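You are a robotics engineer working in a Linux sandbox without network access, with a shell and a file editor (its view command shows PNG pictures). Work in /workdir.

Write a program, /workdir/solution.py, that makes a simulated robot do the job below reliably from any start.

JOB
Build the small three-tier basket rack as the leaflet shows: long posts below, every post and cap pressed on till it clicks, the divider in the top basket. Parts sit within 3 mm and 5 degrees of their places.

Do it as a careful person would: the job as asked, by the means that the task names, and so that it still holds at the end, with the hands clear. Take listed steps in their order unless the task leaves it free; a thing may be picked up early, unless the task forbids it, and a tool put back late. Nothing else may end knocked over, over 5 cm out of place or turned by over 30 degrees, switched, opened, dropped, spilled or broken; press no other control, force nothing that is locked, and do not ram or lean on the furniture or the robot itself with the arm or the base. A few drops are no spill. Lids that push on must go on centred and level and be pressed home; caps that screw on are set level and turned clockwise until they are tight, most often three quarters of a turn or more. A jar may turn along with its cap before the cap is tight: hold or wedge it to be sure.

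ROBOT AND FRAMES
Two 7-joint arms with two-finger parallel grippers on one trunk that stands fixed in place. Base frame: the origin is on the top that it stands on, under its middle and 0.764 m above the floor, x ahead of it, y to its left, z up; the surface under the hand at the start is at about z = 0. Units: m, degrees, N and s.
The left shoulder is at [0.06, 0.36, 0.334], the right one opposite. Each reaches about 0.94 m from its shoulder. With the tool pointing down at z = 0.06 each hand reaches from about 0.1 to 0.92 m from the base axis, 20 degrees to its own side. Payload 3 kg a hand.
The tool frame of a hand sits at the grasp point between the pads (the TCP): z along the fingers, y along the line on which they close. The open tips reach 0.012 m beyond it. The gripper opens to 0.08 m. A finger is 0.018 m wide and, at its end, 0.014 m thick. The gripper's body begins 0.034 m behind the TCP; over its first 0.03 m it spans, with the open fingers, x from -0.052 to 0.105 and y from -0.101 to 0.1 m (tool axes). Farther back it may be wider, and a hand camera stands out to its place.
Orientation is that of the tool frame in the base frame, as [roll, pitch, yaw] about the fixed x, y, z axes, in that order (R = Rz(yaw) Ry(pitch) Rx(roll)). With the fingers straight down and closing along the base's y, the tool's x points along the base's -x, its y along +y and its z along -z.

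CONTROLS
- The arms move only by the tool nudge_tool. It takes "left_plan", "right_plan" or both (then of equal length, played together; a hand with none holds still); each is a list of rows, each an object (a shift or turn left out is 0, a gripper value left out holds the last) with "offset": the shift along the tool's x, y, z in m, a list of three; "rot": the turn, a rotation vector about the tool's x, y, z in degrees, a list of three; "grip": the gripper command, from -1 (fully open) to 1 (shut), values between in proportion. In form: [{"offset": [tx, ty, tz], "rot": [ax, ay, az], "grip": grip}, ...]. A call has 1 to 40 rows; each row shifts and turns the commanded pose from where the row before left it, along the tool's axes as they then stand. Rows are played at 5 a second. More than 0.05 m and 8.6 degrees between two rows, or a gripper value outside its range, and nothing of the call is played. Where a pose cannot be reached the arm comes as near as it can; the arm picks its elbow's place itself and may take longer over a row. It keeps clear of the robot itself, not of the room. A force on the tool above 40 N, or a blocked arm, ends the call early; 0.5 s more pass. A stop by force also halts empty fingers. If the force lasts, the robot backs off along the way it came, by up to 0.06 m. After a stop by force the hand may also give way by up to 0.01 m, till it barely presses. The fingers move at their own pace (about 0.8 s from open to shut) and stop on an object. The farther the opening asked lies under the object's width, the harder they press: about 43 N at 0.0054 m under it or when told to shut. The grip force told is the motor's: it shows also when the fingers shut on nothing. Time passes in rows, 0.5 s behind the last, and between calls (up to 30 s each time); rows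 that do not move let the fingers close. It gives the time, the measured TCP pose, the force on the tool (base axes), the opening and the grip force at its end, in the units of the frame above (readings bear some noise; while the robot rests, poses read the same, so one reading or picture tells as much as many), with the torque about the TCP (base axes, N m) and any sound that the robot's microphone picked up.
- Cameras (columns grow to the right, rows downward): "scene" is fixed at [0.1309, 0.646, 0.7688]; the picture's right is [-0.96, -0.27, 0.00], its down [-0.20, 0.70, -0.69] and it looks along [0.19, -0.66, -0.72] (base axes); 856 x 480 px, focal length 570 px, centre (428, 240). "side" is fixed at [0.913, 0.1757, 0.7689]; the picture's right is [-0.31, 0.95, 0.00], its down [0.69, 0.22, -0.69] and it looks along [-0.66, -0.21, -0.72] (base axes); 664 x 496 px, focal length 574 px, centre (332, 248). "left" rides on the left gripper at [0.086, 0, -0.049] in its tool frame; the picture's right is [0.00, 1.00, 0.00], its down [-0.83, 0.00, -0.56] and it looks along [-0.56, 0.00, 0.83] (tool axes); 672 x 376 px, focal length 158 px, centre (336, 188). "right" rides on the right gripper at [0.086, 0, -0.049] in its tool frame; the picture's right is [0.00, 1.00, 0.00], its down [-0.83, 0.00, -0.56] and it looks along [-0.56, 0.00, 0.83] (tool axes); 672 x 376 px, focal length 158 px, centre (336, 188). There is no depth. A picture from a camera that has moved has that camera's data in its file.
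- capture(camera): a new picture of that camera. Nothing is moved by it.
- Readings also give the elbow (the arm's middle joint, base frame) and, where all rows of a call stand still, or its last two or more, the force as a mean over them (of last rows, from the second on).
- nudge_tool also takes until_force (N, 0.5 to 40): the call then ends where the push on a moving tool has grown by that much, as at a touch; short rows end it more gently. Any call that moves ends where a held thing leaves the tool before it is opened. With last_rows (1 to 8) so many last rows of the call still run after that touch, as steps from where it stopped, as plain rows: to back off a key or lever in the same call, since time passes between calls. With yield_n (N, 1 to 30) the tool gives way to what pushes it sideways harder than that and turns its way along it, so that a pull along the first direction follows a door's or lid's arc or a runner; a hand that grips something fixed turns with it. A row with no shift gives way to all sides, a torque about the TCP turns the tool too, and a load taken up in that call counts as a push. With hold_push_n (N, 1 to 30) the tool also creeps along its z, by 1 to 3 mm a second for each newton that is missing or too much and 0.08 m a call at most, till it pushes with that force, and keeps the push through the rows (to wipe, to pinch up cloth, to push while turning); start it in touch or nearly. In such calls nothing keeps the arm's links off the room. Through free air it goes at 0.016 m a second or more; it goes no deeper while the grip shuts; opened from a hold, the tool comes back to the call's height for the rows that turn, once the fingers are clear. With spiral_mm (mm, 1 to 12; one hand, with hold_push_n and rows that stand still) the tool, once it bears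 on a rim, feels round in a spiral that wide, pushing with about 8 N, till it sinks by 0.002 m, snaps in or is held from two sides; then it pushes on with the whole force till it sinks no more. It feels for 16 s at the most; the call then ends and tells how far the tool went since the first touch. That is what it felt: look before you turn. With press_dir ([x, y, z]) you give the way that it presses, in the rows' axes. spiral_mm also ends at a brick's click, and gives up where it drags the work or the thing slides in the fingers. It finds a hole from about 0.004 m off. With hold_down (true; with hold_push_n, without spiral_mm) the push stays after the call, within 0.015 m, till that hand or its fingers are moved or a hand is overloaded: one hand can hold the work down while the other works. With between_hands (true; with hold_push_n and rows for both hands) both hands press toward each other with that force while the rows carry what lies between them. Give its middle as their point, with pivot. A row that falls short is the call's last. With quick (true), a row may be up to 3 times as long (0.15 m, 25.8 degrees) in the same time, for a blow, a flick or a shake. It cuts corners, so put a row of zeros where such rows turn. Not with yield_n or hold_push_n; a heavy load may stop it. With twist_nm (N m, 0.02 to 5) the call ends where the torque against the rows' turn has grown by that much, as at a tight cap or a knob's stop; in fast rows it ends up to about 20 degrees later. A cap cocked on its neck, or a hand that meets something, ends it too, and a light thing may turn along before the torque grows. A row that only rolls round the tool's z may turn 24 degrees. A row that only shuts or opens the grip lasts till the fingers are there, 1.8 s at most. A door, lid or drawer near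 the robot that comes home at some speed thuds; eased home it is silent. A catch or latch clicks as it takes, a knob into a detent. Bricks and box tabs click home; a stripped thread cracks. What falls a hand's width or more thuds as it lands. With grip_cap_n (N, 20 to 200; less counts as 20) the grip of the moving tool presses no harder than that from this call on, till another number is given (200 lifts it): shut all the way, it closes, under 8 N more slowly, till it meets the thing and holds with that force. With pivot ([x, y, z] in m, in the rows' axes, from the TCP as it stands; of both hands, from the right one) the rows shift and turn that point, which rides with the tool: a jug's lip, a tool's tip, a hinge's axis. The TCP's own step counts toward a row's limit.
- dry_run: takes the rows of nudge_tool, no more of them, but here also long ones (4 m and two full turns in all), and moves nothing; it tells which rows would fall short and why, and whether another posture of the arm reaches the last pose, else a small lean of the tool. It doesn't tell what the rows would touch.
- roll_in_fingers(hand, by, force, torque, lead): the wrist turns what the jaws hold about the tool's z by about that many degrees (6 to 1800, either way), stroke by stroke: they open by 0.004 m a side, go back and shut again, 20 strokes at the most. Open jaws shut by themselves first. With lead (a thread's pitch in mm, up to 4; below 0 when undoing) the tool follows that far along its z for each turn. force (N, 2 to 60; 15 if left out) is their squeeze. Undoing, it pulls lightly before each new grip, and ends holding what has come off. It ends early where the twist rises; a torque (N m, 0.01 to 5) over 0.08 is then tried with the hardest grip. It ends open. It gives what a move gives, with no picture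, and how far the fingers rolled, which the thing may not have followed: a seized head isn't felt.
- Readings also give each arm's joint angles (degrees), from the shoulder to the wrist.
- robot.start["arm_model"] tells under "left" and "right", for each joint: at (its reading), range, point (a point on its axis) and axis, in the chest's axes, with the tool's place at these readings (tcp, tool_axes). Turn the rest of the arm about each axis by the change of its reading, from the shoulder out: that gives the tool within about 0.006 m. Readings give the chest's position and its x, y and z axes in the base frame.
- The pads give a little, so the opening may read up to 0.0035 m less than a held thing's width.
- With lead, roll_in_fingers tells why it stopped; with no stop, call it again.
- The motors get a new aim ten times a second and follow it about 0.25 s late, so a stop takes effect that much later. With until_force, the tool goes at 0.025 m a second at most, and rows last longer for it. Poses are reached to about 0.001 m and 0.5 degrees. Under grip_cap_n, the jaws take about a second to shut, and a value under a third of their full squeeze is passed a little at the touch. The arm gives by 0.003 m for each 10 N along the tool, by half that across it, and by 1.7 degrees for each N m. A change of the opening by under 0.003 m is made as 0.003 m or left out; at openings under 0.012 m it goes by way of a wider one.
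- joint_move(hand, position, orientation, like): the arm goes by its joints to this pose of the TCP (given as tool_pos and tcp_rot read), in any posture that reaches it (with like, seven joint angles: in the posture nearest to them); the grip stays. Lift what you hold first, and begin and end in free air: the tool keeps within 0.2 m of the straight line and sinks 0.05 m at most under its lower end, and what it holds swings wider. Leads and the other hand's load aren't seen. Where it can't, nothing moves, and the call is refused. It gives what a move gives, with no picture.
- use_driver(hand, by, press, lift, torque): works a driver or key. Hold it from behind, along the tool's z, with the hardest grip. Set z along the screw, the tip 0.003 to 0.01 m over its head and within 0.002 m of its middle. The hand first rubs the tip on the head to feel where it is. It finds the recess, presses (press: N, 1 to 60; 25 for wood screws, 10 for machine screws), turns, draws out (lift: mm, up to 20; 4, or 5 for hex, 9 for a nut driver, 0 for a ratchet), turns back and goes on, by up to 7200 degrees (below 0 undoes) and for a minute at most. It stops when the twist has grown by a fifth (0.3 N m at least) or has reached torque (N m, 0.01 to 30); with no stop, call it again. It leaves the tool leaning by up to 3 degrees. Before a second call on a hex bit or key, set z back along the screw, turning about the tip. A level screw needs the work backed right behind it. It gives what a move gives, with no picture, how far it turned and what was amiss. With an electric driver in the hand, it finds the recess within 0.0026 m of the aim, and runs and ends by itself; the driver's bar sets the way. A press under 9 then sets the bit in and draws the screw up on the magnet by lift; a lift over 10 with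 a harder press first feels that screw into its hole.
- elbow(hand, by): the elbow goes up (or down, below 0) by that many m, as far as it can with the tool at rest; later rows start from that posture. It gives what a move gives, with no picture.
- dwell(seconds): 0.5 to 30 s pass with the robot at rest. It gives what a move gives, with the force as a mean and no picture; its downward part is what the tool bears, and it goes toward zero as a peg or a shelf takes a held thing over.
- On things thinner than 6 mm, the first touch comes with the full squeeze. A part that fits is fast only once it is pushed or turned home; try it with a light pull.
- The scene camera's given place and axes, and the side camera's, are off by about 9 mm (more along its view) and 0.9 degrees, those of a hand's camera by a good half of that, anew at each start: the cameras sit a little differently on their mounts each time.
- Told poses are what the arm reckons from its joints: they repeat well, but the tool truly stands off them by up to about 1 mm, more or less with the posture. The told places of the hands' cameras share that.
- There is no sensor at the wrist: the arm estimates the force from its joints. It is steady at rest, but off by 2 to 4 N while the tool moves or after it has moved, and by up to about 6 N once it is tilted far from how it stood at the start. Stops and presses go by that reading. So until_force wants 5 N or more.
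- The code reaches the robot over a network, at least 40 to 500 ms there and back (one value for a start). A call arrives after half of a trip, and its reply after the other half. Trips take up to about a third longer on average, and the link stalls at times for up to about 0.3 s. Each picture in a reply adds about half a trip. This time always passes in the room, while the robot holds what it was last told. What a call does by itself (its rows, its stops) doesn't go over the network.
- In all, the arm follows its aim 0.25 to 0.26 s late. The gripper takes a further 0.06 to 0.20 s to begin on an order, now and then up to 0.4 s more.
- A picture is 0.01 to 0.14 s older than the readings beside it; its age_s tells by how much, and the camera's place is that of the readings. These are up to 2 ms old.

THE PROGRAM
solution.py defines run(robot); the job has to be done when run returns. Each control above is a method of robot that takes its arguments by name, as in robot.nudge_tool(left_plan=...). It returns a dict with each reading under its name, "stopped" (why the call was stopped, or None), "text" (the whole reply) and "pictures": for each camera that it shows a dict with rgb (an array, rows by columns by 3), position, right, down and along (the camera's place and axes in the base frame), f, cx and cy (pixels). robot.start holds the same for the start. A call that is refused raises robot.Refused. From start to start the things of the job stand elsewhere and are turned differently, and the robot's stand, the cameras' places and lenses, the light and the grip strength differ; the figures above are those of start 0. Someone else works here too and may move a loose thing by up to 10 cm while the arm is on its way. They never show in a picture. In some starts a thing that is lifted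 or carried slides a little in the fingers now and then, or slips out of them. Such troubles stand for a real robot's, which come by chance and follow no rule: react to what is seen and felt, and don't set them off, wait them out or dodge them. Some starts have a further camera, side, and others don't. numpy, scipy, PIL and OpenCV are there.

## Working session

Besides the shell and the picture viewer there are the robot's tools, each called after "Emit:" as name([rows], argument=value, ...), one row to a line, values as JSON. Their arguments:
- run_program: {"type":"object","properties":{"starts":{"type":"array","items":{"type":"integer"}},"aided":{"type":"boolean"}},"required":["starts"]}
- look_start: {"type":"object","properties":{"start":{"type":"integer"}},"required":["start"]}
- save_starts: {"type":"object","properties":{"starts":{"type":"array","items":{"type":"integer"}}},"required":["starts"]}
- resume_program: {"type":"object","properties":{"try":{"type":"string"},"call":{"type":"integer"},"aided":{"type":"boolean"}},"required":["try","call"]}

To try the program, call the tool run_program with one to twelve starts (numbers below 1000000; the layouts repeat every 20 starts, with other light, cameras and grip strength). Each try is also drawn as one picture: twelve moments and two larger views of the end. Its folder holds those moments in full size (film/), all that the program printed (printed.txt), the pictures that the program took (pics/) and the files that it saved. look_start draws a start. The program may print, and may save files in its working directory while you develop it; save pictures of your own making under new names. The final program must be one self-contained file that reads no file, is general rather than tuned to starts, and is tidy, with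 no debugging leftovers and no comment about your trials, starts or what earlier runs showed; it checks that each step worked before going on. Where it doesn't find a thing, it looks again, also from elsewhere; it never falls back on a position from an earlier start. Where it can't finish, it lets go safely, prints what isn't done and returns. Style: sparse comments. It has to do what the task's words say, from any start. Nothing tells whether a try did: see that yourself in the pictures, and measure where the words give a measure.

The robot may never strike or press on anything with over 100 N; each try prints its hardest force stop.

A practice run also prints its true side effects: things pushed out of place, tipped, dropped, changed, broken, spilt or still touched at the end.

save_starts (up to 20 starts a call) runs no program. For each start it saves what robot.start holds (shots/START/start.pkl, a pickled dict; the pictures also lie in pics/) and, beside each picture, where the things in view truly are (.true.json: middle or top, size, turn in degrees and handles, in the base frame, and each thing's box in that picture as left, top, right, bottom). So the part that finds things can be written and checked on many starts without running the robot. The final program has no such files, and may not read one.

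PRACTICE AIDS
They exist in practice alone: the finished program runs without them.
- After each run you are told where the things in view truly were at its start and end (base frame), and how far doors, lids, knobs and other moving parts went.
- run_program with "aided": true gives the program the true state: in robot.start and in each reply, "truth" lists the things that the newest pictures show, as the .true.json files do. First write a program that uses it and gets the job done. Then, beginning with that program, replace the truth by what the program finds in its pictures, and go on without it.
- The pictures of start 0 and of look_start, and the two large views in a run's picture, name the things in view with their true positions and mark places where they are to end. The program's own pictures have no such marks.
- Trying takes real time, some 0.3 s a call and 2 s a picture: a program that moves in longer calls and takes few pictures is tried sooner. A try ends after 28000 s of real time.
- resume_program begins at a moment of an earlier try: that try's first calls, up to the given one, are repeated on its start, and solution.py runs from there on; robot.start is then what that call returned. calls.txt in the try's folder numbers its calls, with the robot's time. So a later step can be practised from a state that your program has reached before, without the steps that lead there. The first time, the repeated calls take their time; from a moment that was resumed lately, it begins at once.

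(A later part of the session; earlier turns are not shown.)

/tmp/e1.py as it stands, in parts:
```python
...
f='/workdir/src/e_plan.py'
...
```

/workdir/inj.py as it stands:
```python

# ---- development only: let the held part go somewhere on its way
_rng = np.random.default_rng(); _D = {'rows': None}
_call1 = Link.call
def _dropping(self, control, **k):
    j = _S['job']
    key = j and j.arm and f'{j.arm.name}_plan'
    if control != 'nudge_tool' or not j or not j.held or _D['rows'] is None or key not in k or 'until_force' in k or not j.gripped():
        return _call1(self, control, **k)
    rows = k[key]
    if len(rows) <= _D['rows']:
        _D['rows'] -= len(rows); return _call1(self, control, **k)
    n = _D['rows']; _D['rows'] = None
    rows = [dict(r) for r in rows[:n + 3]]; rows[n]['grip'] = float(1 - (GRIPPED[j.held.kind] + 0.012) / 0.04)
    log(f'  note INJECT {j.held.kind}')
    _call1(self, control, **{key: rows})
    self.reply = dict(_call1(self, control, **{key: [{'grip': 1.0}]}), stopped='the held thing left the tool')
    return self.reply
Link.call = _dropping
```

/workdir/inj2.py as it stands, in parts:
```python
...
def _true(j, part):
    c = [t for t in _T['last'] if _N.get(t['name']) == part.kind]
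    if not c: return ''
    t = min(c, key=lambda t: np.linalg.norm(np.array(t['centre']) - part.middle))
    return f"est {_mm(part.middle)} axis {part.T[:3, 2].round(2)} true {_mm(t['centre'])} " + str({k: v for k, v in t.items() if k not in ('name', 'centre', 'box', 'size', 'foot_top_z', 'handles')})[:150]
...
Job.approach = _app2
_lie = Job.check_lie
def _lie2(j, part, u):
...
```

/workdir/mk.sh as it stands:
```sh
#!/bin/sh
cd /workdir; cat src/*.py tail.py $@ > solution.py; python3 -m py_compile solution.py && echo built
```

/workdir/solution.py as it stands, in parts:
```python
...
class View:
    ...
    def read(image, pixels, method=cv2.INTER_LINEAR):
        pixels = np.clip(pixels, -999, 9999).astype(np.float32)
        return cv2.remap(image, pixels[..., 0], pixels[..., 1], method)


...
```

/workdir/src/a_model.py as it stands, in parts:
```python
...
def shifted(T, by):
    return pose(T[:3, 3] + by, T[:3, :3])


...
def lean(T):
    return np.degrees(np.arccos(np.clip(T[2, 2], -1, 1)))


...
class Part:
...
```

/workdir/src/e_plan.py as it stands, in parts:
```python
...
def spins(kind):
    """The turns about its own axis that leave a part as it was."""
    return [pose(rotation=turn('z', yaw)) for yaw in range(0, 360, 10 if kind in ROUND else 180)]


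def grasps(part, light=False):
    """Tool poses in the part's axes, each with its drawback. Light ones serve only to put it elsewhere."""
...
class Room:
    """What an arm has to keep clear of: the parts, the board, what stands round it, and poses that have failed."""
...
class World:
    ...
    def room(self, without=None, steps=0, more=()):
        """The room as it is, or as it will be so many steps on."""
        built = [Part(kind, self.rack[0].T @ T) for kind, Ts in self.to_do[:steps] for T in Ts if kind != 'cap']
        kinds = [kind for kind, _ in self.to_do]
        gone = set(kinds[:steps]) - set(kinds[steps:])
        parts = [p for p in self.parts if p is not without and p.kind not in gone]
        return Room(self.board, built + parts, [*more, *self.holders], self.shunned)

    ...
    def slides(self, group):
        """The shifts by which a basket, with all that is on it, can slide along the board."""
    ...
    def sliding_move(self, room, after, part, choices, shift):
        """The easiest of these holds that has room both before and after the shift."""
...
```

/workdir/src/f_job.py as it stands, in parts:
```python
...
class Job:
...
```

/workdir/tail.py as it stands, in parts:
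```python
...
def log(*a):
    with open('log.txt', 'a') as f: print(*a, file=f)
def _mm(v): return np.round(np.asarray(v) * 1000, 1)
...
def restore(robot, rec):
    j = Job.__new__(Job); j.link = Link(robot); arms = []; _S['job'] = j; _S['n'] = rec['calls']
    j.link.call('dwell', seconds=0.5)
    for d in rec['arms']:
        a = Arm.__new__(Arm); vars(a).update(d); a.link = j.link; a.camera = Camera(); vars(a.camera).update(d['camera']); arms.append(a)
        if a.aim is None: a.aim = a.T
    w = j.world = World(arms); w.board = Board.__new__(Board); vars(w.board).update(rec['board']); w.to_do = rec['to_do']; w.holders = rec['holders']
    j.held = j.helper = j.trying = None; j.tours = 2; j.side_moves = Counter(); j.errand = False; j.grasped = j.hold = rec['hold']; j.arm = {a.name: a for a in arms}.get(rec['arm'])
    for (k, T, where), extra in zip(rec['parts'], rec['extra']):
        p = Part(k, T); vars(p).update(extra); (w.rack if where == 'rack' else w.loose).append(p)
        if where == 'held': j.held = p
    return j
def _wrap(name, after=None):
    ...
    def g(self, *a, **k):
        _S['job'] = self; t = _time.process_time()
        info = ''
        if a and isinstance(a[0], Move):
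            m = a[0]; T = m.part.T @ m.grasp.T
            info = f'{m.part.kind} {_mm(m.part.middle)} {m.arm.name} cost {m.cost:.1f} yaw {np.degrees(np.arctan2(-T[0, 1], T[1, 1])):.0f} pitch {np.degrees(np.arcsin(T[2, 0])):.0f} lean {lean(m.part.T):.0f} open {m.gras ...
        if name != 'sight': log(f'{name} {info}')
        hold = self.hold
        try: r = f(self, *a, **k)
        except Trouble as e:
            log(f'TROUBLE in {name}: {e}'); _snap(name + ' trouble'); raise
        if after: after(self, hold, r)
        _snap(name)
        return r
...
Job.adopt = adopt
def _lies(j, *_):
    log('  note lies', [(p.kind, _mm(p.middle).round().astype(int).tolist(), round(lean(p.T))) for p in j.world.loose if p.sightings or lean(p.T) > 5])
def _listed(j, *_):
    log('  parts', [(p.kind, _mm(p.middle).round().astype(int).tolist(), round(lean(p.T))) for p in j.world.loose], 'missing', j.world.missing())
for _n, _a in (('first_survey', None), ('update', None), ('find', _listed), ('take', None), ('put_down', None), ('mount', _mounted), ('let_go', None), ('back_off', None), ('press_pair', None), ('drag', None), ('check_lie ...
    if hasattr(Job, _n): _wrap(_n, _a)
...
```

```bash
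cd /workdir && cat src/b_vision.py src/c_find.py
```

```text
CAMERA = pose((0.086, 0, -0.049), turn('y', -34.2) @ turn('z', 90))
PALM_EDGE = (0.021, 0, -0.033)
SWELL = 0.5
HOLD_DOUBT = {'long post': (0.5, 0.5, 0.2, 0.3, 1.5, 0.01), 'short post': (0.5, 0.5, 0.2, 0.3, 1.5, 0.01),
              'cap': (0.2, 0.3, 1, 0.3, 1, 0.01), 'basket': (3, 1.5, 2, 3, 3, 1), 'divider': (1, 0.7, 1.5, 0.5, 3, 0.5),
              'sideways': (1, 0.3, 1.5, 0.3, 3, 0.01)}


class Camera:
    """What is learnt about a hand camera: its true seat on the mount, and the board's colour in it."""

    def __init__(self):
        self.seat = np.eye(4)
        self.wood = (0.6, 0.26)


class View:
    def __init__(self, picture, camera, opening):
        u, _, vt = np.linalg.svd(np.array([picture['right'], picture['down'], picture['along']]).T)
        self.told = pose(picture['position'], u @ vt)
        self.tool = self.told @ inverse(CAMERA)
        self.camera = camera
        self.f, self.centre = picture['f'], np.array([picture['cx'], picture['cy']]) - 0.5
        self.rgb = picture['rgb'].astype(np.float32)
        logs = np.log(cv2.GaussianBlur(self.rgb, (0, 0), 0.6) + 3)
        self.warm, self.red = logs[..., 0] - logs[..., 2], logs[..., 0] - logs[..., 1]
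        self.fingers = np.array([box(*b) for b in finger_boxes(opening)]).reshape(2, -1, 3)
        self.grade()

    @property
    def T(self):
        return self.told @ self.camera.seat

    def grade(self):
        """Rates each pixel as basket pink, as white plastic, as wood and as free of the hand."""
        warm, red = self.warm - self.camera.wood[0], self.red - self.camera.wood[1]
        self.pink = np.clip((red - warm / 2 - 0.22) / 0.3, 0, 1)
        self.solid_pink = cv2.morphologyEx(self.pink, cv2.MORPH_CLOSE, np.ones((5, 5)))
        self.white = np.clip((-warm - 0.12) / 0.26, 0, 1) * np.clip(1 - self.pink * 2, 0, 1)
        self.white *= np.clip((self.rgb.mean(2) - 25) / 20, 0, 1) * np.clip((warm + 1.0) / 0.15, 0, 1)
        self.wood = np.exp(-(warm / 0.22) ** 4 - ((red - warm / 2) / 0.1) ** 4)
        self.free = self.uncovered([apply(self.tool, finger) for finger in self.fingers])
        self.free[int(self.project(apply(self.tool, PALM_EDGE))[0][1]):] = 0

    def uncovered(self, hulls, margin=1):
        mask = np.ones(self.warm.shape, np.float32)
        for hull in hulls:
            pixels, local = self.project(hull)
            pixels = pixels[local[:, 2] > 0.01]
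            if len(pixels):
                cv2.fillConvexPoly(mask, cv2.convexHull(pixels.round().astype(np.int32)), 0)
        return cv2.erode(mask, np.ones((3, 3)), iterations=margin)

    def project(self, points):
        local = apply(inverse(self.T), points)
        depth = local[..., 2]
        pixels = local[..., :2] / np.maximum(depth, 1e-3)[..., None] * self.f + self.centre
        return np.where(depth[..., None] > 0.01, pixels, -999.0), local

    @staticmethod
    def read(image, pixels, method=cv2.INTER_LINEAR):
        pixels = np.clip(pixels, -999, 9999).astype(np.float32)
        return cv2.remap(image, pixels[..., 0], pixels[..., 1], method)


def outline(view, part, scene):
    """The part's edges that the view should show: points, tangent-plane normals, weights, crease flags."""
    eye = apply(inverse(part.T), view.T[:3, 3])
    rows = []
    for index, solid in enumerate(part.shape.solids):
        point, step, first, second = solid.edges.transpose(1, 0, 2)
        a, b = ((point - eye) * first).sum(1), ((point - eye) * second).sum(1)
        normal = unit(first * abs(b)[:, None] + second * abs(a)[:, None])
        rows.append(np.c_[point, step, normal, np.full(len(a), index)][a * b < 0])
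    point, step, facing = part.shape.creases.transpose(1, 0, 2)
    shows = (unit(eye - point) * facing).sum(1) > 0.25
    rows.append(np.c_[point, step, unit(np.cross(step, point - eye)), np.full(len(step), -1)][shows])
    rows = np.vstack(rows)
    owner, points, normals = rows[:, 9], apply(part.T, rows[:, :3]), rows[:, 6:9] @ part.T[:3, :3].T
    rays = points - view.T[:3, 3]
    reach = np.linalg.norm(rays, axis=1)
    weights = np.linalg.norm(np.cross(rows[:, 3:6] @ part.T[:3, :3].T, unit(rays)), axis=1) / reach * view.f
    keep = view.read(view.free, view.project(points)[0][None])[0] > 0.9
    beside, middle = rays + normals * (2.0 * reach / view.f)[:, None], part.middle
    for other in [part] + [p for p in scene if p is not part]:
        local = inverse(other.T)
        eye = apply(local, view.T[:3, 3])
        if other is not part and other.contains(middle):
            ways = beside @ local[:3, :3].T
            crossing = eye[:2] - ways[:, :2] * eye[2] / ways[:, 2:]
            keep &= (eye[2] + ways[:, 2] > 0) | (abs(crossing) < MOUTH[:2]).all(1)
            continue
        for index, solid in enumerate(other.shape.solids):
            test = keep & (owner != index) & ((owner >= 0) | (index > 1)) if other is part else keep
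            entry = solid.entry(eye, beside[test] @ local[:3, :3].T)
            blends = (other.shape.pink == part.shape.pink) & (owner[test] >= 0)
            keep[np.flatnonzero(test)[entry < np.where(blends, np.inf, 1.0)]] = False
    return points[keep], normals[keep], np.minimum(weights[keep], 3.0) / 3.0, owner[keep] < 0


class Edges:
    """A part's edges in one view, each with the place where the picture shows it."""

    def __init__(self, view, part, scene, reach):
        self.view, self.part, self.swell = view, part, 0.0
        points, normals, self.expected, crease = outline(view, part, scene)
        self.points, self.outer = apply(inverse(part.T), points), ~crease
        self.normal = unit((normals @ view.T[:3, :3])[:, :2])
        self.found, self.weight = view.project(points)[0], np.zeros(len(points))
        if not len(points):
            return
        steps = np.arange(-reach - 2, reach + 2.01, 0.5)
        line = self.found[:, None] + self.normal[:, None] * steps[:, None]
        tangent = (self.normal[:, ::-1] * (1, -1))[:, None]
        colour = sum(view.read(view.rgb, line + tangent * k, cv2.INTER_CUBIC) for k in (-0.8, 0, 0.8)) / 3
        match = view.read(view.pink if part.shape.pink else view.white, line)
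        inside, outside = match[:, :-8], match[:, 8:]
        # A change of brightness alone may be shading, so it counts for little at an outline.
        own = unit(colour[:, :-8])
        change = colour[:, 6:-2] - colour[:, 2:-6]
        change -= np.where(crease, 0.0, 0.75)[:, None, None] * own * (change * own).sum(2, keepdims=True)
        strength = np.linalg.norm(change, axis=2) * 100 / (colour[:, 4:-4].mean(2) + 30)
        gate = np.clip(inside * 2, 0, 1) * np.clip(0.35 + 1.5 * (inside - outside), 0, 1)
        gate[crease] = np.minimum(inside, outside)[crease]
        peak = (strength[:, 1:-1] >= strength[:, :-2]) & (strength[:, 1:-1] > strength[:, 2:])
        sure = (gate * strength ** 2 / (strength ** 2 + 8.0 ** 2))[:, 1:-1] * peak
        best = (sure * np.exp(-0.5 * (steps[5:-5] / reach) ** 2)).argmax(1)
        i = np.arange(len(best))
        a, b, c = (strength[i, best + k] for k in range(3))
        offset = steps[best + 5] + np.clip(0.25 * (a - c) / np.minimum(a - 2 * b + c, -1e-6), -0.25, 0.25)
        self.found = self.found + self.normal * offset[:, None]
        self.weight = self.expected * sure[i, best] * np.where(crease, 0.6, 1.0)

    def errors(self):
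        """Pixel errors, the edge points, and the errors' gradients by those points."""
        points = apply(self.part.T, self.points)
        pixels, local = self.view.project(points)
        depth = np.maximum(local[:, 2:], 0.01)
        gradient = np.c_[self.normal, -(self.normal * local[:, :2]).sum(1, keepdims=True) / depth] * self.view.f / depth
        return ((pixels - self.found) * self.normal).sum(1), points, gradient @ self.view.T[:3, :3].T


class Body:
    """Parts that move as one in a fit, with the doubt in their pose (mm and degrees, about the given frame)."""

    def __init__(self, parts, doubt, frame=None, shown=None):
        self.parts, self.shown = parts, parts if shown is None else shown
        self.start = self.T = pose(parts[0].middle) if frame is None else frame
        scale = np.r_[np.full(3, 1e-3), np.full(3, np.pi / 180)] * doubt
        self.stiffness = np.kron(np.eye(2), self.T[:3, :3]).T / scale[:, None]

    def move(self, step):
        moved = displaced(self.T, step)
        for part in self.parts:
            part.T = moved @ inverse(self.T) @ part.T
        self.T = moved


def fit(bodies, views, scene, reaches=(5, 3, 2, 2), cameras=()):
    """Moves the bodies (and reseats the cameras) till their edges lie on those in the views."""
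    size = 6 * (len(bodies) + len(cameras))
    seat_stiffness = np.diag(1 / np.array([0.006, 0.006, 0.012, 0.012, 0.012, 0.012]))
    for reach in reaches:
        edges = [(i, Edges(v, p, scene, reach)) for i, b in enumerate(bodies) for p in b.shown for v in views]
        for width in (0.6 * reach, 0.35 * reach, 0.2 * reach):
            H, g = np.zeros((size, size)), np.zeros(size)
            priors = [(b.stiffness, difference(b.T, b.start)) for b in bodies]
            priors += [(seat_stiffness, difference(c.seat, np.eye(4))) for c in cameras]
            for i, (stiffness, strain) in enumerate(priors):
                H[6 * i:6 * i + 6, 6 * i:6 * i + 6] = stiffness.T @ stiffness
                g[6 * i:6 * i + 6] = stiffness.T @ stiffness @ strain
            for i, e in edges:
                error, points, gradient = e.errors()
                J = np.zeros((len(error), size))
                J[:, 6 * i:6 * i + 6] = np.c_[gradient, np.cross(points - bodies[i].T[:3, 3], gradient)]
                if e.view.camera in cameras:
                    k, axes = 6 * (len(bodies) + cameras.index(e.view.camera)), e.view.told[:3, :3]
                    J[:, k:k + 6] = -np.c_[gradient @ axes, np.cross(points - e.view.T[:3, 3], gradient) @ axes]
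                weight = e.weight / (1 + ((error + e.swell * e.outer) / width) ** 2) / (0.22 * reach) ** 2
                # Blur swells an outline by an amount that depends on its background; that is fitted out.
                outer = weight * e.outer
                firmness, pull = outer.sum() + SWELL ** -2, J.T @ outer
                e.swell = -(outer @ error) / firmness
                H += J.T @ (J * weight[:, None]) - np.outer(pull, pull) / firmness
                g += J.T @ (error * weight) + pull * e.swell
            step = -np.linalg.solve(H, g)
            for i, body in enumerate(bodies):
                body.move(step[6 * i:6 * i + 6])
            for i, camera in enumerate(cameras, len(bodies)):
                camera.seat = displaced(camera.seat, step[6 * i:6 * i + 6])


def support(parts, views, scene):
    """How much of the parts' outline the views confirm, and how much they should show (in 3 px lengths)."""
    seen = expected = 0.0
    for e in (Edges(view, part, scene, 2) for part in parts for view in views):
        good = np.clip(2.2 * e.weight, 0, e.expected) * np.exp(-(e.errors()[0] / 1.1) ** 4)
        seen, expected = seen + good[e.outer].sum(), expected + e.expected[e.outer].sum()
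    return seen, expected


def share(parts, views, scene):
    seen, expected = support(parts, views, scene)
    return seen / (expected + 2.0)


def absent(parts, views, scene, least=0.35):
    """Whether the views should show the parts, and do not."""
    seen, expected = support(parts, views, scene)
    return seen < least * (expected - 7)


def slide(view, post):
    """How far along itself a held post is off: its shoulder, in the hand's shadow, ends in a step to light."""
    front = unit(apply(inverse(post.T), view.T[:3, 3]) * (1, 1, 0)) * RADIUS[post.kind]
    shifts = np.arange(-0.012, 0.006, 0.0001)
    heights = (LENGTH[post.kind] - SPIGOT - CHAMFER + shifts)[:, None] * UP
    lines = np.array([turn('z', yaw) @ front + heights for yaw in range(-15, 16, 5)])
    light = np.log(view.read(view.rgb.mean(2), view.project(apply(post.T, lines))[0], cv2.INTER_CUBIC).mean(0) + 20)
    step = -ndimage.gaussian_filter1d(light, 5, order=1)
    return shifts[step.argmax()] if step.max() > 0.002 else 0.0


def fit_held(view, part, scene):
    """Measures a part in the fingers, where it may have slid or swung."""
    start, best = inverse(view.tool) @ part.T, (-1.0, part.T)
    sideways = part.kind in ROUND and start[2, 2] > -0.8
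    doubt, handicap, enough = (HOLD_DOUBT['sideways'], 0.04, 0.8) if sideways else (HOLD_DOUBT[part.kind], 0.25, 0.4)
    for swing in (0,) if part.kind == 'cap' else (0, -6, 6, -12, 12, -20, 20, -32, 32):
        part.T = view.tool @ pose(rotation=turn('y', swing)) @ start
        for _ in range(2):
            if 'post' in part.kind and not sideways:
                part.T = part.T @ pose(UP * slide(view, part))
            fit([Body([part], doubt, upright(view.tool, part.T[:3, 2]))], [view], scene, (8, 5, 3, 2))
        best = max(best, (share([part], [view], scene) - handicap * bool(swing), part.T), key=lambda b: b[0])
        if best[0] > enough and not swing:
            break
    part.T = best[1]

CELL = 0.002
GRID = np.stack(np.meshgrid(np.arange(0.08, 0.7, CELL), np.arange(-0.6, 0.6, CELL), [0.0], indexing='ij'), -1)[:, :, 0]
COARSE = GRID[::2, ::2]


def section(views, cells, layers, masks, doubt=0.1):
    """A map of the cells: the mean of the layers over the views that see each, the nearer counting more."""
    total, weights = 0.0, doubt
    for view, layer, mask in zip(views, layers, masks):
        pixels, local = view.project(cells)
        weight = view.read(mask, pixels) * 0.1 / (0.04 + (local ** 2).sum(-1))
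        total, weights = total + weight * view.read(layer, pixels), weights + weight
    return (total / weights).astype(np.float32)


def unhidden(views, parts):
    hulls = [hull for part in parts for hull in part.hulls]
    return [view.free * view.uncovered(hulls) for view in views]


def learn_wood(camera, views):
    """Takes the commonest warm colour in front of the robot for the board's."""
    samples = []
    for view in views:
        pixels = view.project(GRID[40:220:2, 100:-100:2] + UP * BOARD_Z)[0]
        warm, red, free = (view.read(image, pixels) for image in (view.warm, view.red, view.free))
        samples.append(np.c_[warm.ravel(), red.ravel()][((free > 0.9) & (red - warm / 2 < 0.12)).ravel()])
    samples = np.vstack(samples)
    camera.wood = np.median(samples[samples[:, 0] > np.percentile(samples[:, 0], 80) - 0.25], 0).tolist()
    for view in views:
        view.grade()


class Board:
    def __init__(self, views):
        wood = section(views, GRID + UP * BOARD_Z, [v.wood for v in views], [v.free * (1 - v.pink) for v in views])
        wood = ndimage.binary_opening(wood > 0.5)
        labels, count = ndimage.label(ndimage.binary_dilation(wood, iterations=2))
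        labels *= wood
        sizes = np.bincount(labels.ravel())[1:]
        if not count or sizes.max() * CELL ** 2 < 0.04:
            raise Trouble('the board is not in sight')
        cells = GRID[labels == sizes.argmax() + 1][:, :2].astype(np.float32)
        middle, size, angle = cv2.minAreaRect(cells)
        quarters = round(angle / 90)
        self.T = pose((*middle, BOARD_Z), turn('z', angle - 90 * quarters))
        self.half = np.roll(size, quarters) / 2
        steps = np.linspace(-1, 1, 15)
        self.top = apply(self.T, [(x * self.half[0], y * self.half[1], 0) for x in steps for y in steps])
        self.leaflet = self.behind(0.01, 25, 0)

    def margin(self, points):
        """How far the points lie inside its edges."""
        return (self.half - abs(apply(inverse(self.T), points)[..., :2])).min(-1)

    def behind(self, gap, slope, skew):
        """A plane that leans back from beyond the far edge; its x axis points away from the robot."""
        return self.T @ pose((self.half[0] + gap, 0, -BOARD_Z), turn('z', skew) @ turn('y', slope))

    def find_leaflet(self, views, masks):
        """Its plane is the one on which the views agree about the printed pictures."""
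        sheet = np.stack(np.meshgrid(0.0, np.arange(-0.2, 0.2, 0.003), np.arange(0.02, 0.24, 0.003)), -1)[:, 0]

        def discord(setting):
            pixels = [v.project(apply(self.behind(*setting), sheet))[0] for v in views]
            seen = np.array([View.read(mask, p) for mask, p in zip(masks, pixels)])
            pink = np.array([View.read(v.pink, p) for v, p in zip(views, pixels)]) * seen
            return 1 - (pink * (pink.sum(0) - pink)).sum() / ((pink ** 2 * (seen.sum(0) - seen)).sum() + 1e-6)

        rough = min(product(np.arange(0.0, 0.08, 0.008), range(15, 41, 5), [0]), key=discord)
        simplex = rough + np.vstack([np.zeros(3), np.diag([0.006, 3, 2])])
        best = optimize.minimize(discord, rough, method='Nelder-Mead',
                                 options={'initial_simplex': simplex, 'xatol': 0.1, 'fatol': 1e-3})
        if best.fun < 0.3:
            self.leaflet = self.behind(*best.x)

    def ground(self, points):
        """The height of the board or the table under the points."""
        return np.where(self.margin(points) > -0.002, BOARD_Z, 0.0)

    def headroom(self, points):
        """Distances from the ground, and from the leaflet and whatever may stand behind and beside the board."""
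        x, y, z = np.moveaxis(apply(inverse(self.T), points), -1, 0)
        clutter = np.maximum(np.minimum(self.half[0] - x, self.half[1] - abs(y)) + 0.045, z - 0.06)
        ends = (self.half[1] + 0.1 - abs(y)) * 0.87 + z * 0.5
        around = np.minimum.reduce([clutter, ends, -apply(inverse(self.leaflet), points)[..., 0]])
        return points[..., 2] - self.ground(points), np.maximum(around, z - 0.36)


def basket_spots(views, z):
    """Poses at which a pink rim seems to lie at height z, the likeliest first."""
    pink = section(views, COARSE + UP * z, [v.solid_pink for v in views], [v.free for v in views])
    offsets = np.stack(np.meshgrid(*[np.arange(-36, 37) * 2 * CELL] * 2, indexing='ij'), -1)
    yaws, scores = np.arange(0, 180, 3), []
    for yaw in yaws:
        outside = (abs(offsets @ turn('z', yaw)[:2, :2]) - RIM).max(-1)
        rim, around = (outside < 0) & (outside > -0.02), (outside > 0.002) & (outside < 0.018)
        scores.append(cv2.filter2D(pink ** 2, -1, rim / rim.sum() - around / around.sum()))
    best, which, spots = np.max(scores, 0), np.argmax(scores, 0), []
    while best.max() > 0.3 and len(spots) < 6:
        cell = np.unravel_index(best.argmax(), best.shape)
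        spots.append(pose(COARSE[cell] + UP * z, turn('z', yaws[which[cell]])))
        best[np.linalg.norm(COARSE - COARSE[cell], axis=-1) < 0.12] = 0
    return spots


def standing(kind, T):
    """A basket that stands level on the board, about at that pose."""
    return Part(kind, pose((*T[:2, 3], BOARD_Z + SHAPES[kind].height), turn('z', heading(T))))


def resting(*parts):
    """A body for parts that lie on a level top: free to slide, and to turn unless that changes nothing."""
    spin = 0.01 if parts[0].kind in ROUND and lean(parts[0].T) < 5 else 5
    return Body(parts, (5, 5, 0.5, 0.01, 0.01, spin))


def nearest(views, point, count):
    sees = [v for v in views if v.read(v.free, v.project(np.array([[point]]))[0])[0, 0] > 0.9]
    return sorted(sees, key=lambda v: np.linalg.norm(v.T[:3, 3] - point))[:count]


def white_spots(views, board, hidden_by):
    """Round and slim white patches just over the board: (place, heading, slim)."""
    masks = [mask * (1 - v.pink) * cv2.erode(1 - v.uncovered([board.top]), np.ones((7, 7)))
             for v, mask in zip(views, unhidden(views, hidden_by))]
    white = section(views, GRID + UP * (BOARD_Z + 0.008), [v.white for v in views], masks)
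    offsets = np.stack(np.meshgrid(*[np.arange(-24, 25) * CELL] * 2, indexing='ij'), -1)

    def contrast(core, around):
        return cv2.filter2D(white, -1, core / core.sum() - around / around.sum())

    radius, yaws = np.linalg.norm(offsets, axis=-1), np.arange(0, 180, 7.5)
    blobs = contrast(radius < 0.007, (radius > 0.012) & (radius < 0.02))[None]
    bars = [abs(offsets @ turn('z', yaw)[:2, :2]).transpose(2, 0, 1) for yaw in yaws]
    bars = np.array([contrast((u < 0.045) & (v < 0.004), (u < 0.045) & (v > 0.011) & (v < 0.018)) for u, v in bars])
    spots = []
    for scores, least, apart in ((blobs, 0.18, 7), (bars, 0.25, 21)):
        best = scores.max(0)
        for i, j in zip(*np.nonzero((best == ndimage.maximum_filter(best, apart)) & (best > least))):
            spots.append((GRID[i, j] + UP * BOARD_Z, yaws[scores[:, i, j].argmax()], scores is bars))
    return spots


def overlap(a, b):
    """Whether two parts would take up much of the same room."""
    gaps = cKDTree(apply(a.T, a.shape.skin)).query(apply(b.T, b.shape.skin))[0]
    return (gaps < 0.005).mean() > 0.3


def adrift(part):
    """A body for a part that may lie in any way."""
    return Body([part], (5, 5, 5, 8, 8, 0.01 if part.kind in ROUND else 8), pose(part.middle, part.T[:3, :3]))


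def merit(part, body, views, scene, reaches):
    """Fits the part, and tells by how much the views bear it out; below 0 if they do not."""
    close = nearest(views, part.middle, 8)
    fit([body(part)], close, scene, reaches)
    seen, expected = support([part], close, scene)
    return seen - 0.42 * (expected + 10)


def find_standing(views, board, scene, wanted):
    """Tries each wanted kind upright at each white spot, and keeps what the views bear out best."""
    found, wanted = [], [kind for kind in wanted if kind != 'basket']
    spots = white_spots(views, board, [p for p in scene if not p.shape.pink]) if wanted else []
    tried = [Part(kind, pose(spot, turn('z', yaw))) for spot, yaw, slim in spots
             for kind in sorted(set(wanted)) if slim == (kind == 'divider')]
    for rating, part in sorted(((merit(p, resting, views, scene, (4, 2)), p) for p in tried), key=lambda r: -r[0]):
        if rating > 0 and part.kind in wanted and not any(overlap(other, part) for other in found):
            found.append(part)
            wanted.remove(part.kind)
    return found


def unexplained(views, board, scene, pink):
    """Rates the space over the board by how well the views bear out a further part of that colour in each cell."""
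    if pink:
        layers, masks = [4 * v.solid_pink - 3 for v in views], unhidden(views, scene)
    else:
        backdrop = [board.top] + [hull for p in scene if p.shape.pink for hull in p.hulls]
        layers = [v.white - 3 * v.wood - 0.5 * v.pink for v in views]
        masks = [mask * (1 - v.uncovered(backdrop, 0))
                 for v, mask in zip(views, unhidden(views, [p for p in scene if not p.shape.pink]))]
    layers = [cv2.dilate(layer, np.ones((3, 3))) for layer in layers]
    space = np.stack([section(views, COARSE + UP * z, layers, masks, 2.0) for z in np.arange(0, 0.33, 2 * CELL)], -1)
    return np.where(board.margin(COARSE)[..., None] > -0.08, space, -1)


def likely_poses(kind, space, count=6):
    """Distinct poses at which the part would fill well rated cells, found by climbing from many random ones."""
    rng, cells = np.random.default_rng(0), np.argwhere(space > 0.7 * max(space.max(), 0.3))
    if not len(cells):
        return []
    middle = Part(kind, np.eye(4)).middle
    probes = rng.permutation(SHAPES[kind].skin)[:80] - middle
    probes -= np.clip(probes, -0.002, 0.002)

    def rate(places, turns):
        points = places[:, None] + probes @ turns.transpose(0, 2, 1) - COARSE[0, 0]
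        return ndimage.map_coordinates(space, points.transpose(2, 0, 1) / (2 * CELL), order=1, cval=-1).mean(1)

    turns = Rotation.from_quat(rng.normal(size=(20000, 4))).as_matrix()
    places = COARSE[0, 0] + rng.choice(cells, len(turns)) * 2 * CELL - (turns @ rng.choice(probes, len(turns))[..., None])[..., 0]
    rating = rate(places, turns)
    for step in np.geomspace(1, 0.05, 150):
        best = np.argsort(-rating)[:400]
        places, turns, rating = places[best], turns[best], rating[best]
        moved = places + rng.normal(size=places.shape) * 0.008 * step
        turned = Rotation.from_rotvec(rng.normal(size=places.shape) * 0.15 * step).as_matrix() @ turns
        new = rate(moved, turned)
        better = new > rating
        places[better], turns[better], rating[better] = moved[better], turned[better], new[better]
    poses = []
    for i in np.argsort(-rating):
        T = pose(places[i] - turns[i] @ middle, turns[i])
        if rating[i] > 0.05 and len(poses) < count and all(apart(kind, T, other) > 0.015 for other in poses):
            poses.append(T)
    return poses


def apart(kind, A, B):
    """How far a part's corners lie from each other in the two poses, its symmetries aside."""
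    corners = np.outer([0, LENGTH[kind]], UP) if kind in ROUND else SHAPES[kind].vertices
    return min(np.linalg.norm(apply(A @ pose(rotation=turn('z', yaw)), corners) - apply(B, corners), axis=1).max()
               for yaw in (0, 180))


def find_fallen(views, board, scene, wanted):
    """Finds wanted parts in whatever way they lie."""
    found, wanted = [], list(wanted)
    for pink in (True, False):
        while kinds := sorted({kind for kind in wanted if (kind == 'basket') == pink}):
            known = scene + found
            space = unexplained(views, board, known, pink)
            tried = [Part(kind, T) for kind in kinds for T in likely_poses(kind, space)]
            rated = [(merit(p, adrift, views, known, (8, 8, 5, 3, 2) if pink else (5, 3, 2)), p) for p in tried]
            rated = [(rating, p) for rating, p in rated if rating > 0 and not any(overlap(q, p) for q in known)]
            if not rated:
                break
            found.append(max(rated, key=lambda r: r[0])[1])
            wanted.remove(found[-1].kind)
    return found


def hole(cap, view):
    """How plainly the view shows the hole in a cap's foot; below 0 if it should and does not."""
    if unit(cap.T[:3, 3] - view.T[:3, 3]) @ cap.T[:3, 2] < 0.3:
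        return 0.0
    pixels = view.project(apply(cap.T, [[(0, 0, 0)] + lathe([(0.0075, 0)], sides=8)]))[0]
    light = np.log(view.read(view.rgb, pixels)[0].mean(1) + 10)
    return np.clip(np.median(light[1:]) - light[0], 0, 0.6) - 0.2


def right_way_up(cap, views, scene):
    """A cap looks much the same standing, lying and resting on its dome, so all are tried."""
    ways = [np.eye(3), turn('y', 180)] + [turn('z', yaw) @ turn('y', tilt) for tilt in (90, 135) for yaw in range(0, 360, 45)]
    tried = [Part('cap', pose(cap.middle - axes[:, 2] * LENGTH['cap'] / 2, axes)) for axes in ways]
    others = [p for p in scene if p is not cap]
    ratings = np.array([merit(p, adrift, views, others, (3, 2)) for p in tried])
    ratings += [12 * sum(hole(p, view) for view in views) for p in tried]
    ratings[0] *= 1.1
    cap.T = tried[ratings.argmax()].T


def bed(part, views, scene):
    """Sets a part onto the board, the table or a basket's floor, and squares it if it lies about so."""
    axis = part.T[:3, 2]
    square = unit(axis * (1, 1, 0)) if part.kind in ROUND and lean(part.T) > 45 else UP
    swing = Rotation.align_vectors([square], [axis])[0].as_matrix()
    level = Part(part.kind, pose(part.middle, swing) @ pose(-part.middle) @ part.T)
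    floors = [BOARD_Z, 0.0] + [p.span[0] + FLOOR for p in scene if p is not part and p.covers(part.middle)]
    for T in (raised(way.T, z - way.span[0]) for way in (level, part) for z in floors):
        if apart(part.kind, T, part.T) < 0.0035:
            part.T = T
            return fit([resting(part)], nearest(views, part.middle, 8), scene, (3, 2))
```

```bash
cd /workdir && cp -r src src_bak_ctx8 && cat > chk.py <<'E'
import sys, ast, builtins, symtable
src=open(sys.argv[1] if len(sys.argv)>1 else 'solution.py').read()
top=symtable.symtable(src,'s','exec')
g={s.get_name() for s in top.get_symbols() if s.is_assigned() or s.is_imported() or s.is_namespace()}
used=set()
def walk(t):
    for s in t.get_symbols():
        if s.is_referenced() and (s.is_global() or t is top):
            used.add(s.get_name())
            if s.get_name() not in g and not hasattr(builtins,s.get_name()): print('undefined',s.get_name(),'in',t.get_name())
        elif t is not top and t.get_type()!='class' and s.is_local() and not s.is_referenced() and not s.is_parameter() and s.get_name()!='_' and not any(s.get_name() in [x.get_name() for x in c.get_symbols()] for c in t.get_children()): print('unused local',s.get_name(),t.get_name())
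    for c in t.get_children(): walk(c)
walk(top)
print('unused globals',sorted(g-used))
tree=ast.parse(src)
attrs={n.attr for n in ast.walk(tree) if isinstance(n,ast.Attribute)}
defs={f.name for c in tree.body if isinstance(c,ast.ClassDef) for f in c.body if isinstance(f,ast.FunctionDef)}
print('unused methods',sorted(d for d in defs-attrs if not d.startswith('__')))
stored={n.attr for n in ast.walk(tree) if isinstance(n,ast.Attribute) and isinstance(n.ctx,ast.Store)}
own={n.attr for n in ast.walk(tree) if isinstance(n,ast.Attribute) and isinstance(n.value,ast.Name) and n.value.id in('self','world','arm','part','room','move','view','board','cap','basket')}
print('unknown attrs',sorted(own-defs-stored))
E
cat src/*.py > /tmp/final.py; python3 chk.py /tmp/final.py; cat lg.py sh.sh
```

```text
unused local angles lathe
unused local half octagon
unused local rim __init__
unused local seat_stiffness fit
unused local front slide
unused local heights slide
unused local hulls unhidden
unused local masks unexplained
unused local backdrop unexplained
unused local space find_fallen
unused local others right_way_up
unused local back balls
unused local inward balls
unused local ball skin
unused local gone room
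unused local turns take
unused local sense takes
unused local middle fitting
unused local near fitting
unused local highest lifted
unused local far tour
unused local c genexpr
unused local here look_round
unused local across hover
unused local kind step
unused globals ['Shape', 'run']
unused methods []
unknown attrs ['_replace', 'cost', 'grasp']
# python3 lg.py RUN [all] : compact event log
import sys,re,glob
for d in [f'/workdir/runs/{sys.argv[1]}_start{s}' for s in sys.argv[2:]] or sorted(glob.glob(f'/workdir/runs/{sys.argv[1]}*')):
    print('==',d.split('/')[-1]); out=[]; last=''
    try: L=open(d+'/log.txt').read().splitlines()
    except OSError: continue
    for l in L:
        m=re.match(r'  #(\d+) t(\d+)',l)
        if m:
            last=f'#{m[1]}'
            if 'heard' in l: out.append('*'+l.split('heard:')[1].split('|')[0].strip())
            if 'stopped' in l and 'as much as was asked' not in l: out.append(f'[{last} '+l[l.index('stopped'):][:90]+']')
        elif l.startswith('take'):
            w=l.split(); out.append(f"\n{last} take {l[5:].split('[')[0]}{'L' if 'left' in l else 'R'} c{w[w.index('cost')+1]}")
        elif l.startswith('  sight'):
            v=[float(x) for x in l.split('[')[1].split(']')[0].split()]; big=max(map(abs,v[:3]))>1.5 or max(map(abs,v[3:]))>2
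            out.append('s'+(str(v) if big else ''))
        elif l.startswith('  mounted'):
            out.append('ok')
        elif l.startswith('TROUBLE'): out.append(f'\n{last} '+l)
        elif l.startswith(('put_down','press_pair')): out.append(('\n'+last+' ' if l[1]=='r' else '')+l.strip())
        elif l.startswith('  parts'): out.append('upd missing'+l.split('missing')[1])
        elif l.startswith('Traceback') or 'Error' in l: out.append('\n'+l)
        elif l.startswith('  note dry'): out.append('d')
        elif l.startswith('  note'): out.append(l[6:])
    print(' '.join(out)); print('end',[l[:14] for l in L if l.startswith('  #') and ' t' in l][-1:])
show () 
{ 
    awk -v a=$2 -v b=$3 '{ if (match($0,/^  #[0-9]+/)) n=substr($0,4,RLENGTH-3)+0; if (n>=a && n<=b) print }' runs/$1/log.txt | grep -v '#.* look ' | cut -c1-${4:-190}
}
```

```bash
cd /workdir && python3 - <<'E'
s=open('tail.py').read()
s=s.replace("('drag', None), ('check_lie', _lies), ('recheck', None)):","('shift', None), ('roll', None), ('survey', _lies), ('recheck', None)):")
s=s.replace("j.held = j.helper = j.trying = None;","j.held = j.helper = j.trying = j.spot = None;")
s=s.replace("if a and isinstance(a[0], Move):","if a and isinstance(a[0], Move) and a[0].grasp:")
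s=s.replace("def _lies(j, *_):\n    log(","def _lies(j, *_):\n    if any(p.sightings or lean(p.T) > 5 for p in j.world.loose): log(")
open('tail.py','w').write(s)
s=open('inj2.py').read()
a=s.index("_lie = Job.check_lie"); 
s=s[:a]+'''_sv = Job.survey
def _sv2(j, unsure=None):
    try: return _sv(j, unsure)
    finally:
        for p in j.world.loose:
            if p.sightings and p is not j.held: log('  truth', p.kind, _true(j, p))
Job.survey = _sv2
_choose = Job.choose
def _choose2(j):
    w = j.world; t = _time.process_time()
    if STOP(j): raise RuntimeError('development stop')
    m = FORCE(j)
    if m: log('  note FORCED'); return m
    try: return _choose(j)
    finally: log(f'  planned in {_time.process_time() - t:.0f} s')
Job.choose = _choose2
def force_shift(j):
    w = j.world; group = w.rack; basket = [p for p in group if p.shape.pink][-1]
    for shift in sorted(w.slides(group), key=lambda s: -np.linalg.norm(s))[:6]:
        moved = [Part(p.kind, shifted(p.T, shift)) for p in group if p is not basket]
        after = Room(w.board, [p for p in w.parts if p not in group] + moved, w.holders)
        choices = [g._replace(T=spin @ g.T) for g in grasps(basket) for spin in spins(basket.kind)]
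        move = w.sliding_move(w.room(basket), after, basket, choices, shift)
        if move: log('  note shift by', _mm(shift)); return move
'''
open('inj2.py','w').write(s)
s=open('lg.py').read()
s=s.replace("elif l.startswith(('put_down','press_pair'))","elif l.startswith(('shift','roll')): out.append('\\n'+last+' '+l[:60])\n        elif l.startswith(('put_down','press_pair'))")
open('lg.py','w').write(s)
E
cat > cfg.py <<'E'
DROPS = {('cap', True): (1,), ('long post', False): (1, 3, 5)}
_F = {'n': 0}
def FORCE(j):
    if _F['n'] == 0 and len(j.world.rack) == 3:
        _F['n'] = 1
        if _rng.random() < 0.5: return force_shift(j)
STOP = lambda j: len(j.world.to_do) < 6
_S['limit'] = 850
E
sed -i 's/for scores, least, apart in ((blobs/for scores, least, spacing in ((blobs/; s/ndimage.maximum_filter(best, apart)/ndimage.maximum_filter(best, spacing)/' src/c_find.py
./mk.sh inj.py inj2.py cfg.py && python3 chk.py | grep -v 'unused local'
```

```text
built
undefined experiment in run
undefined STATE in run
unused globals ['Shape', '_log', '_views']
unused methods []
unknown attrs ['_replace', 'cost', 'grasp']
```

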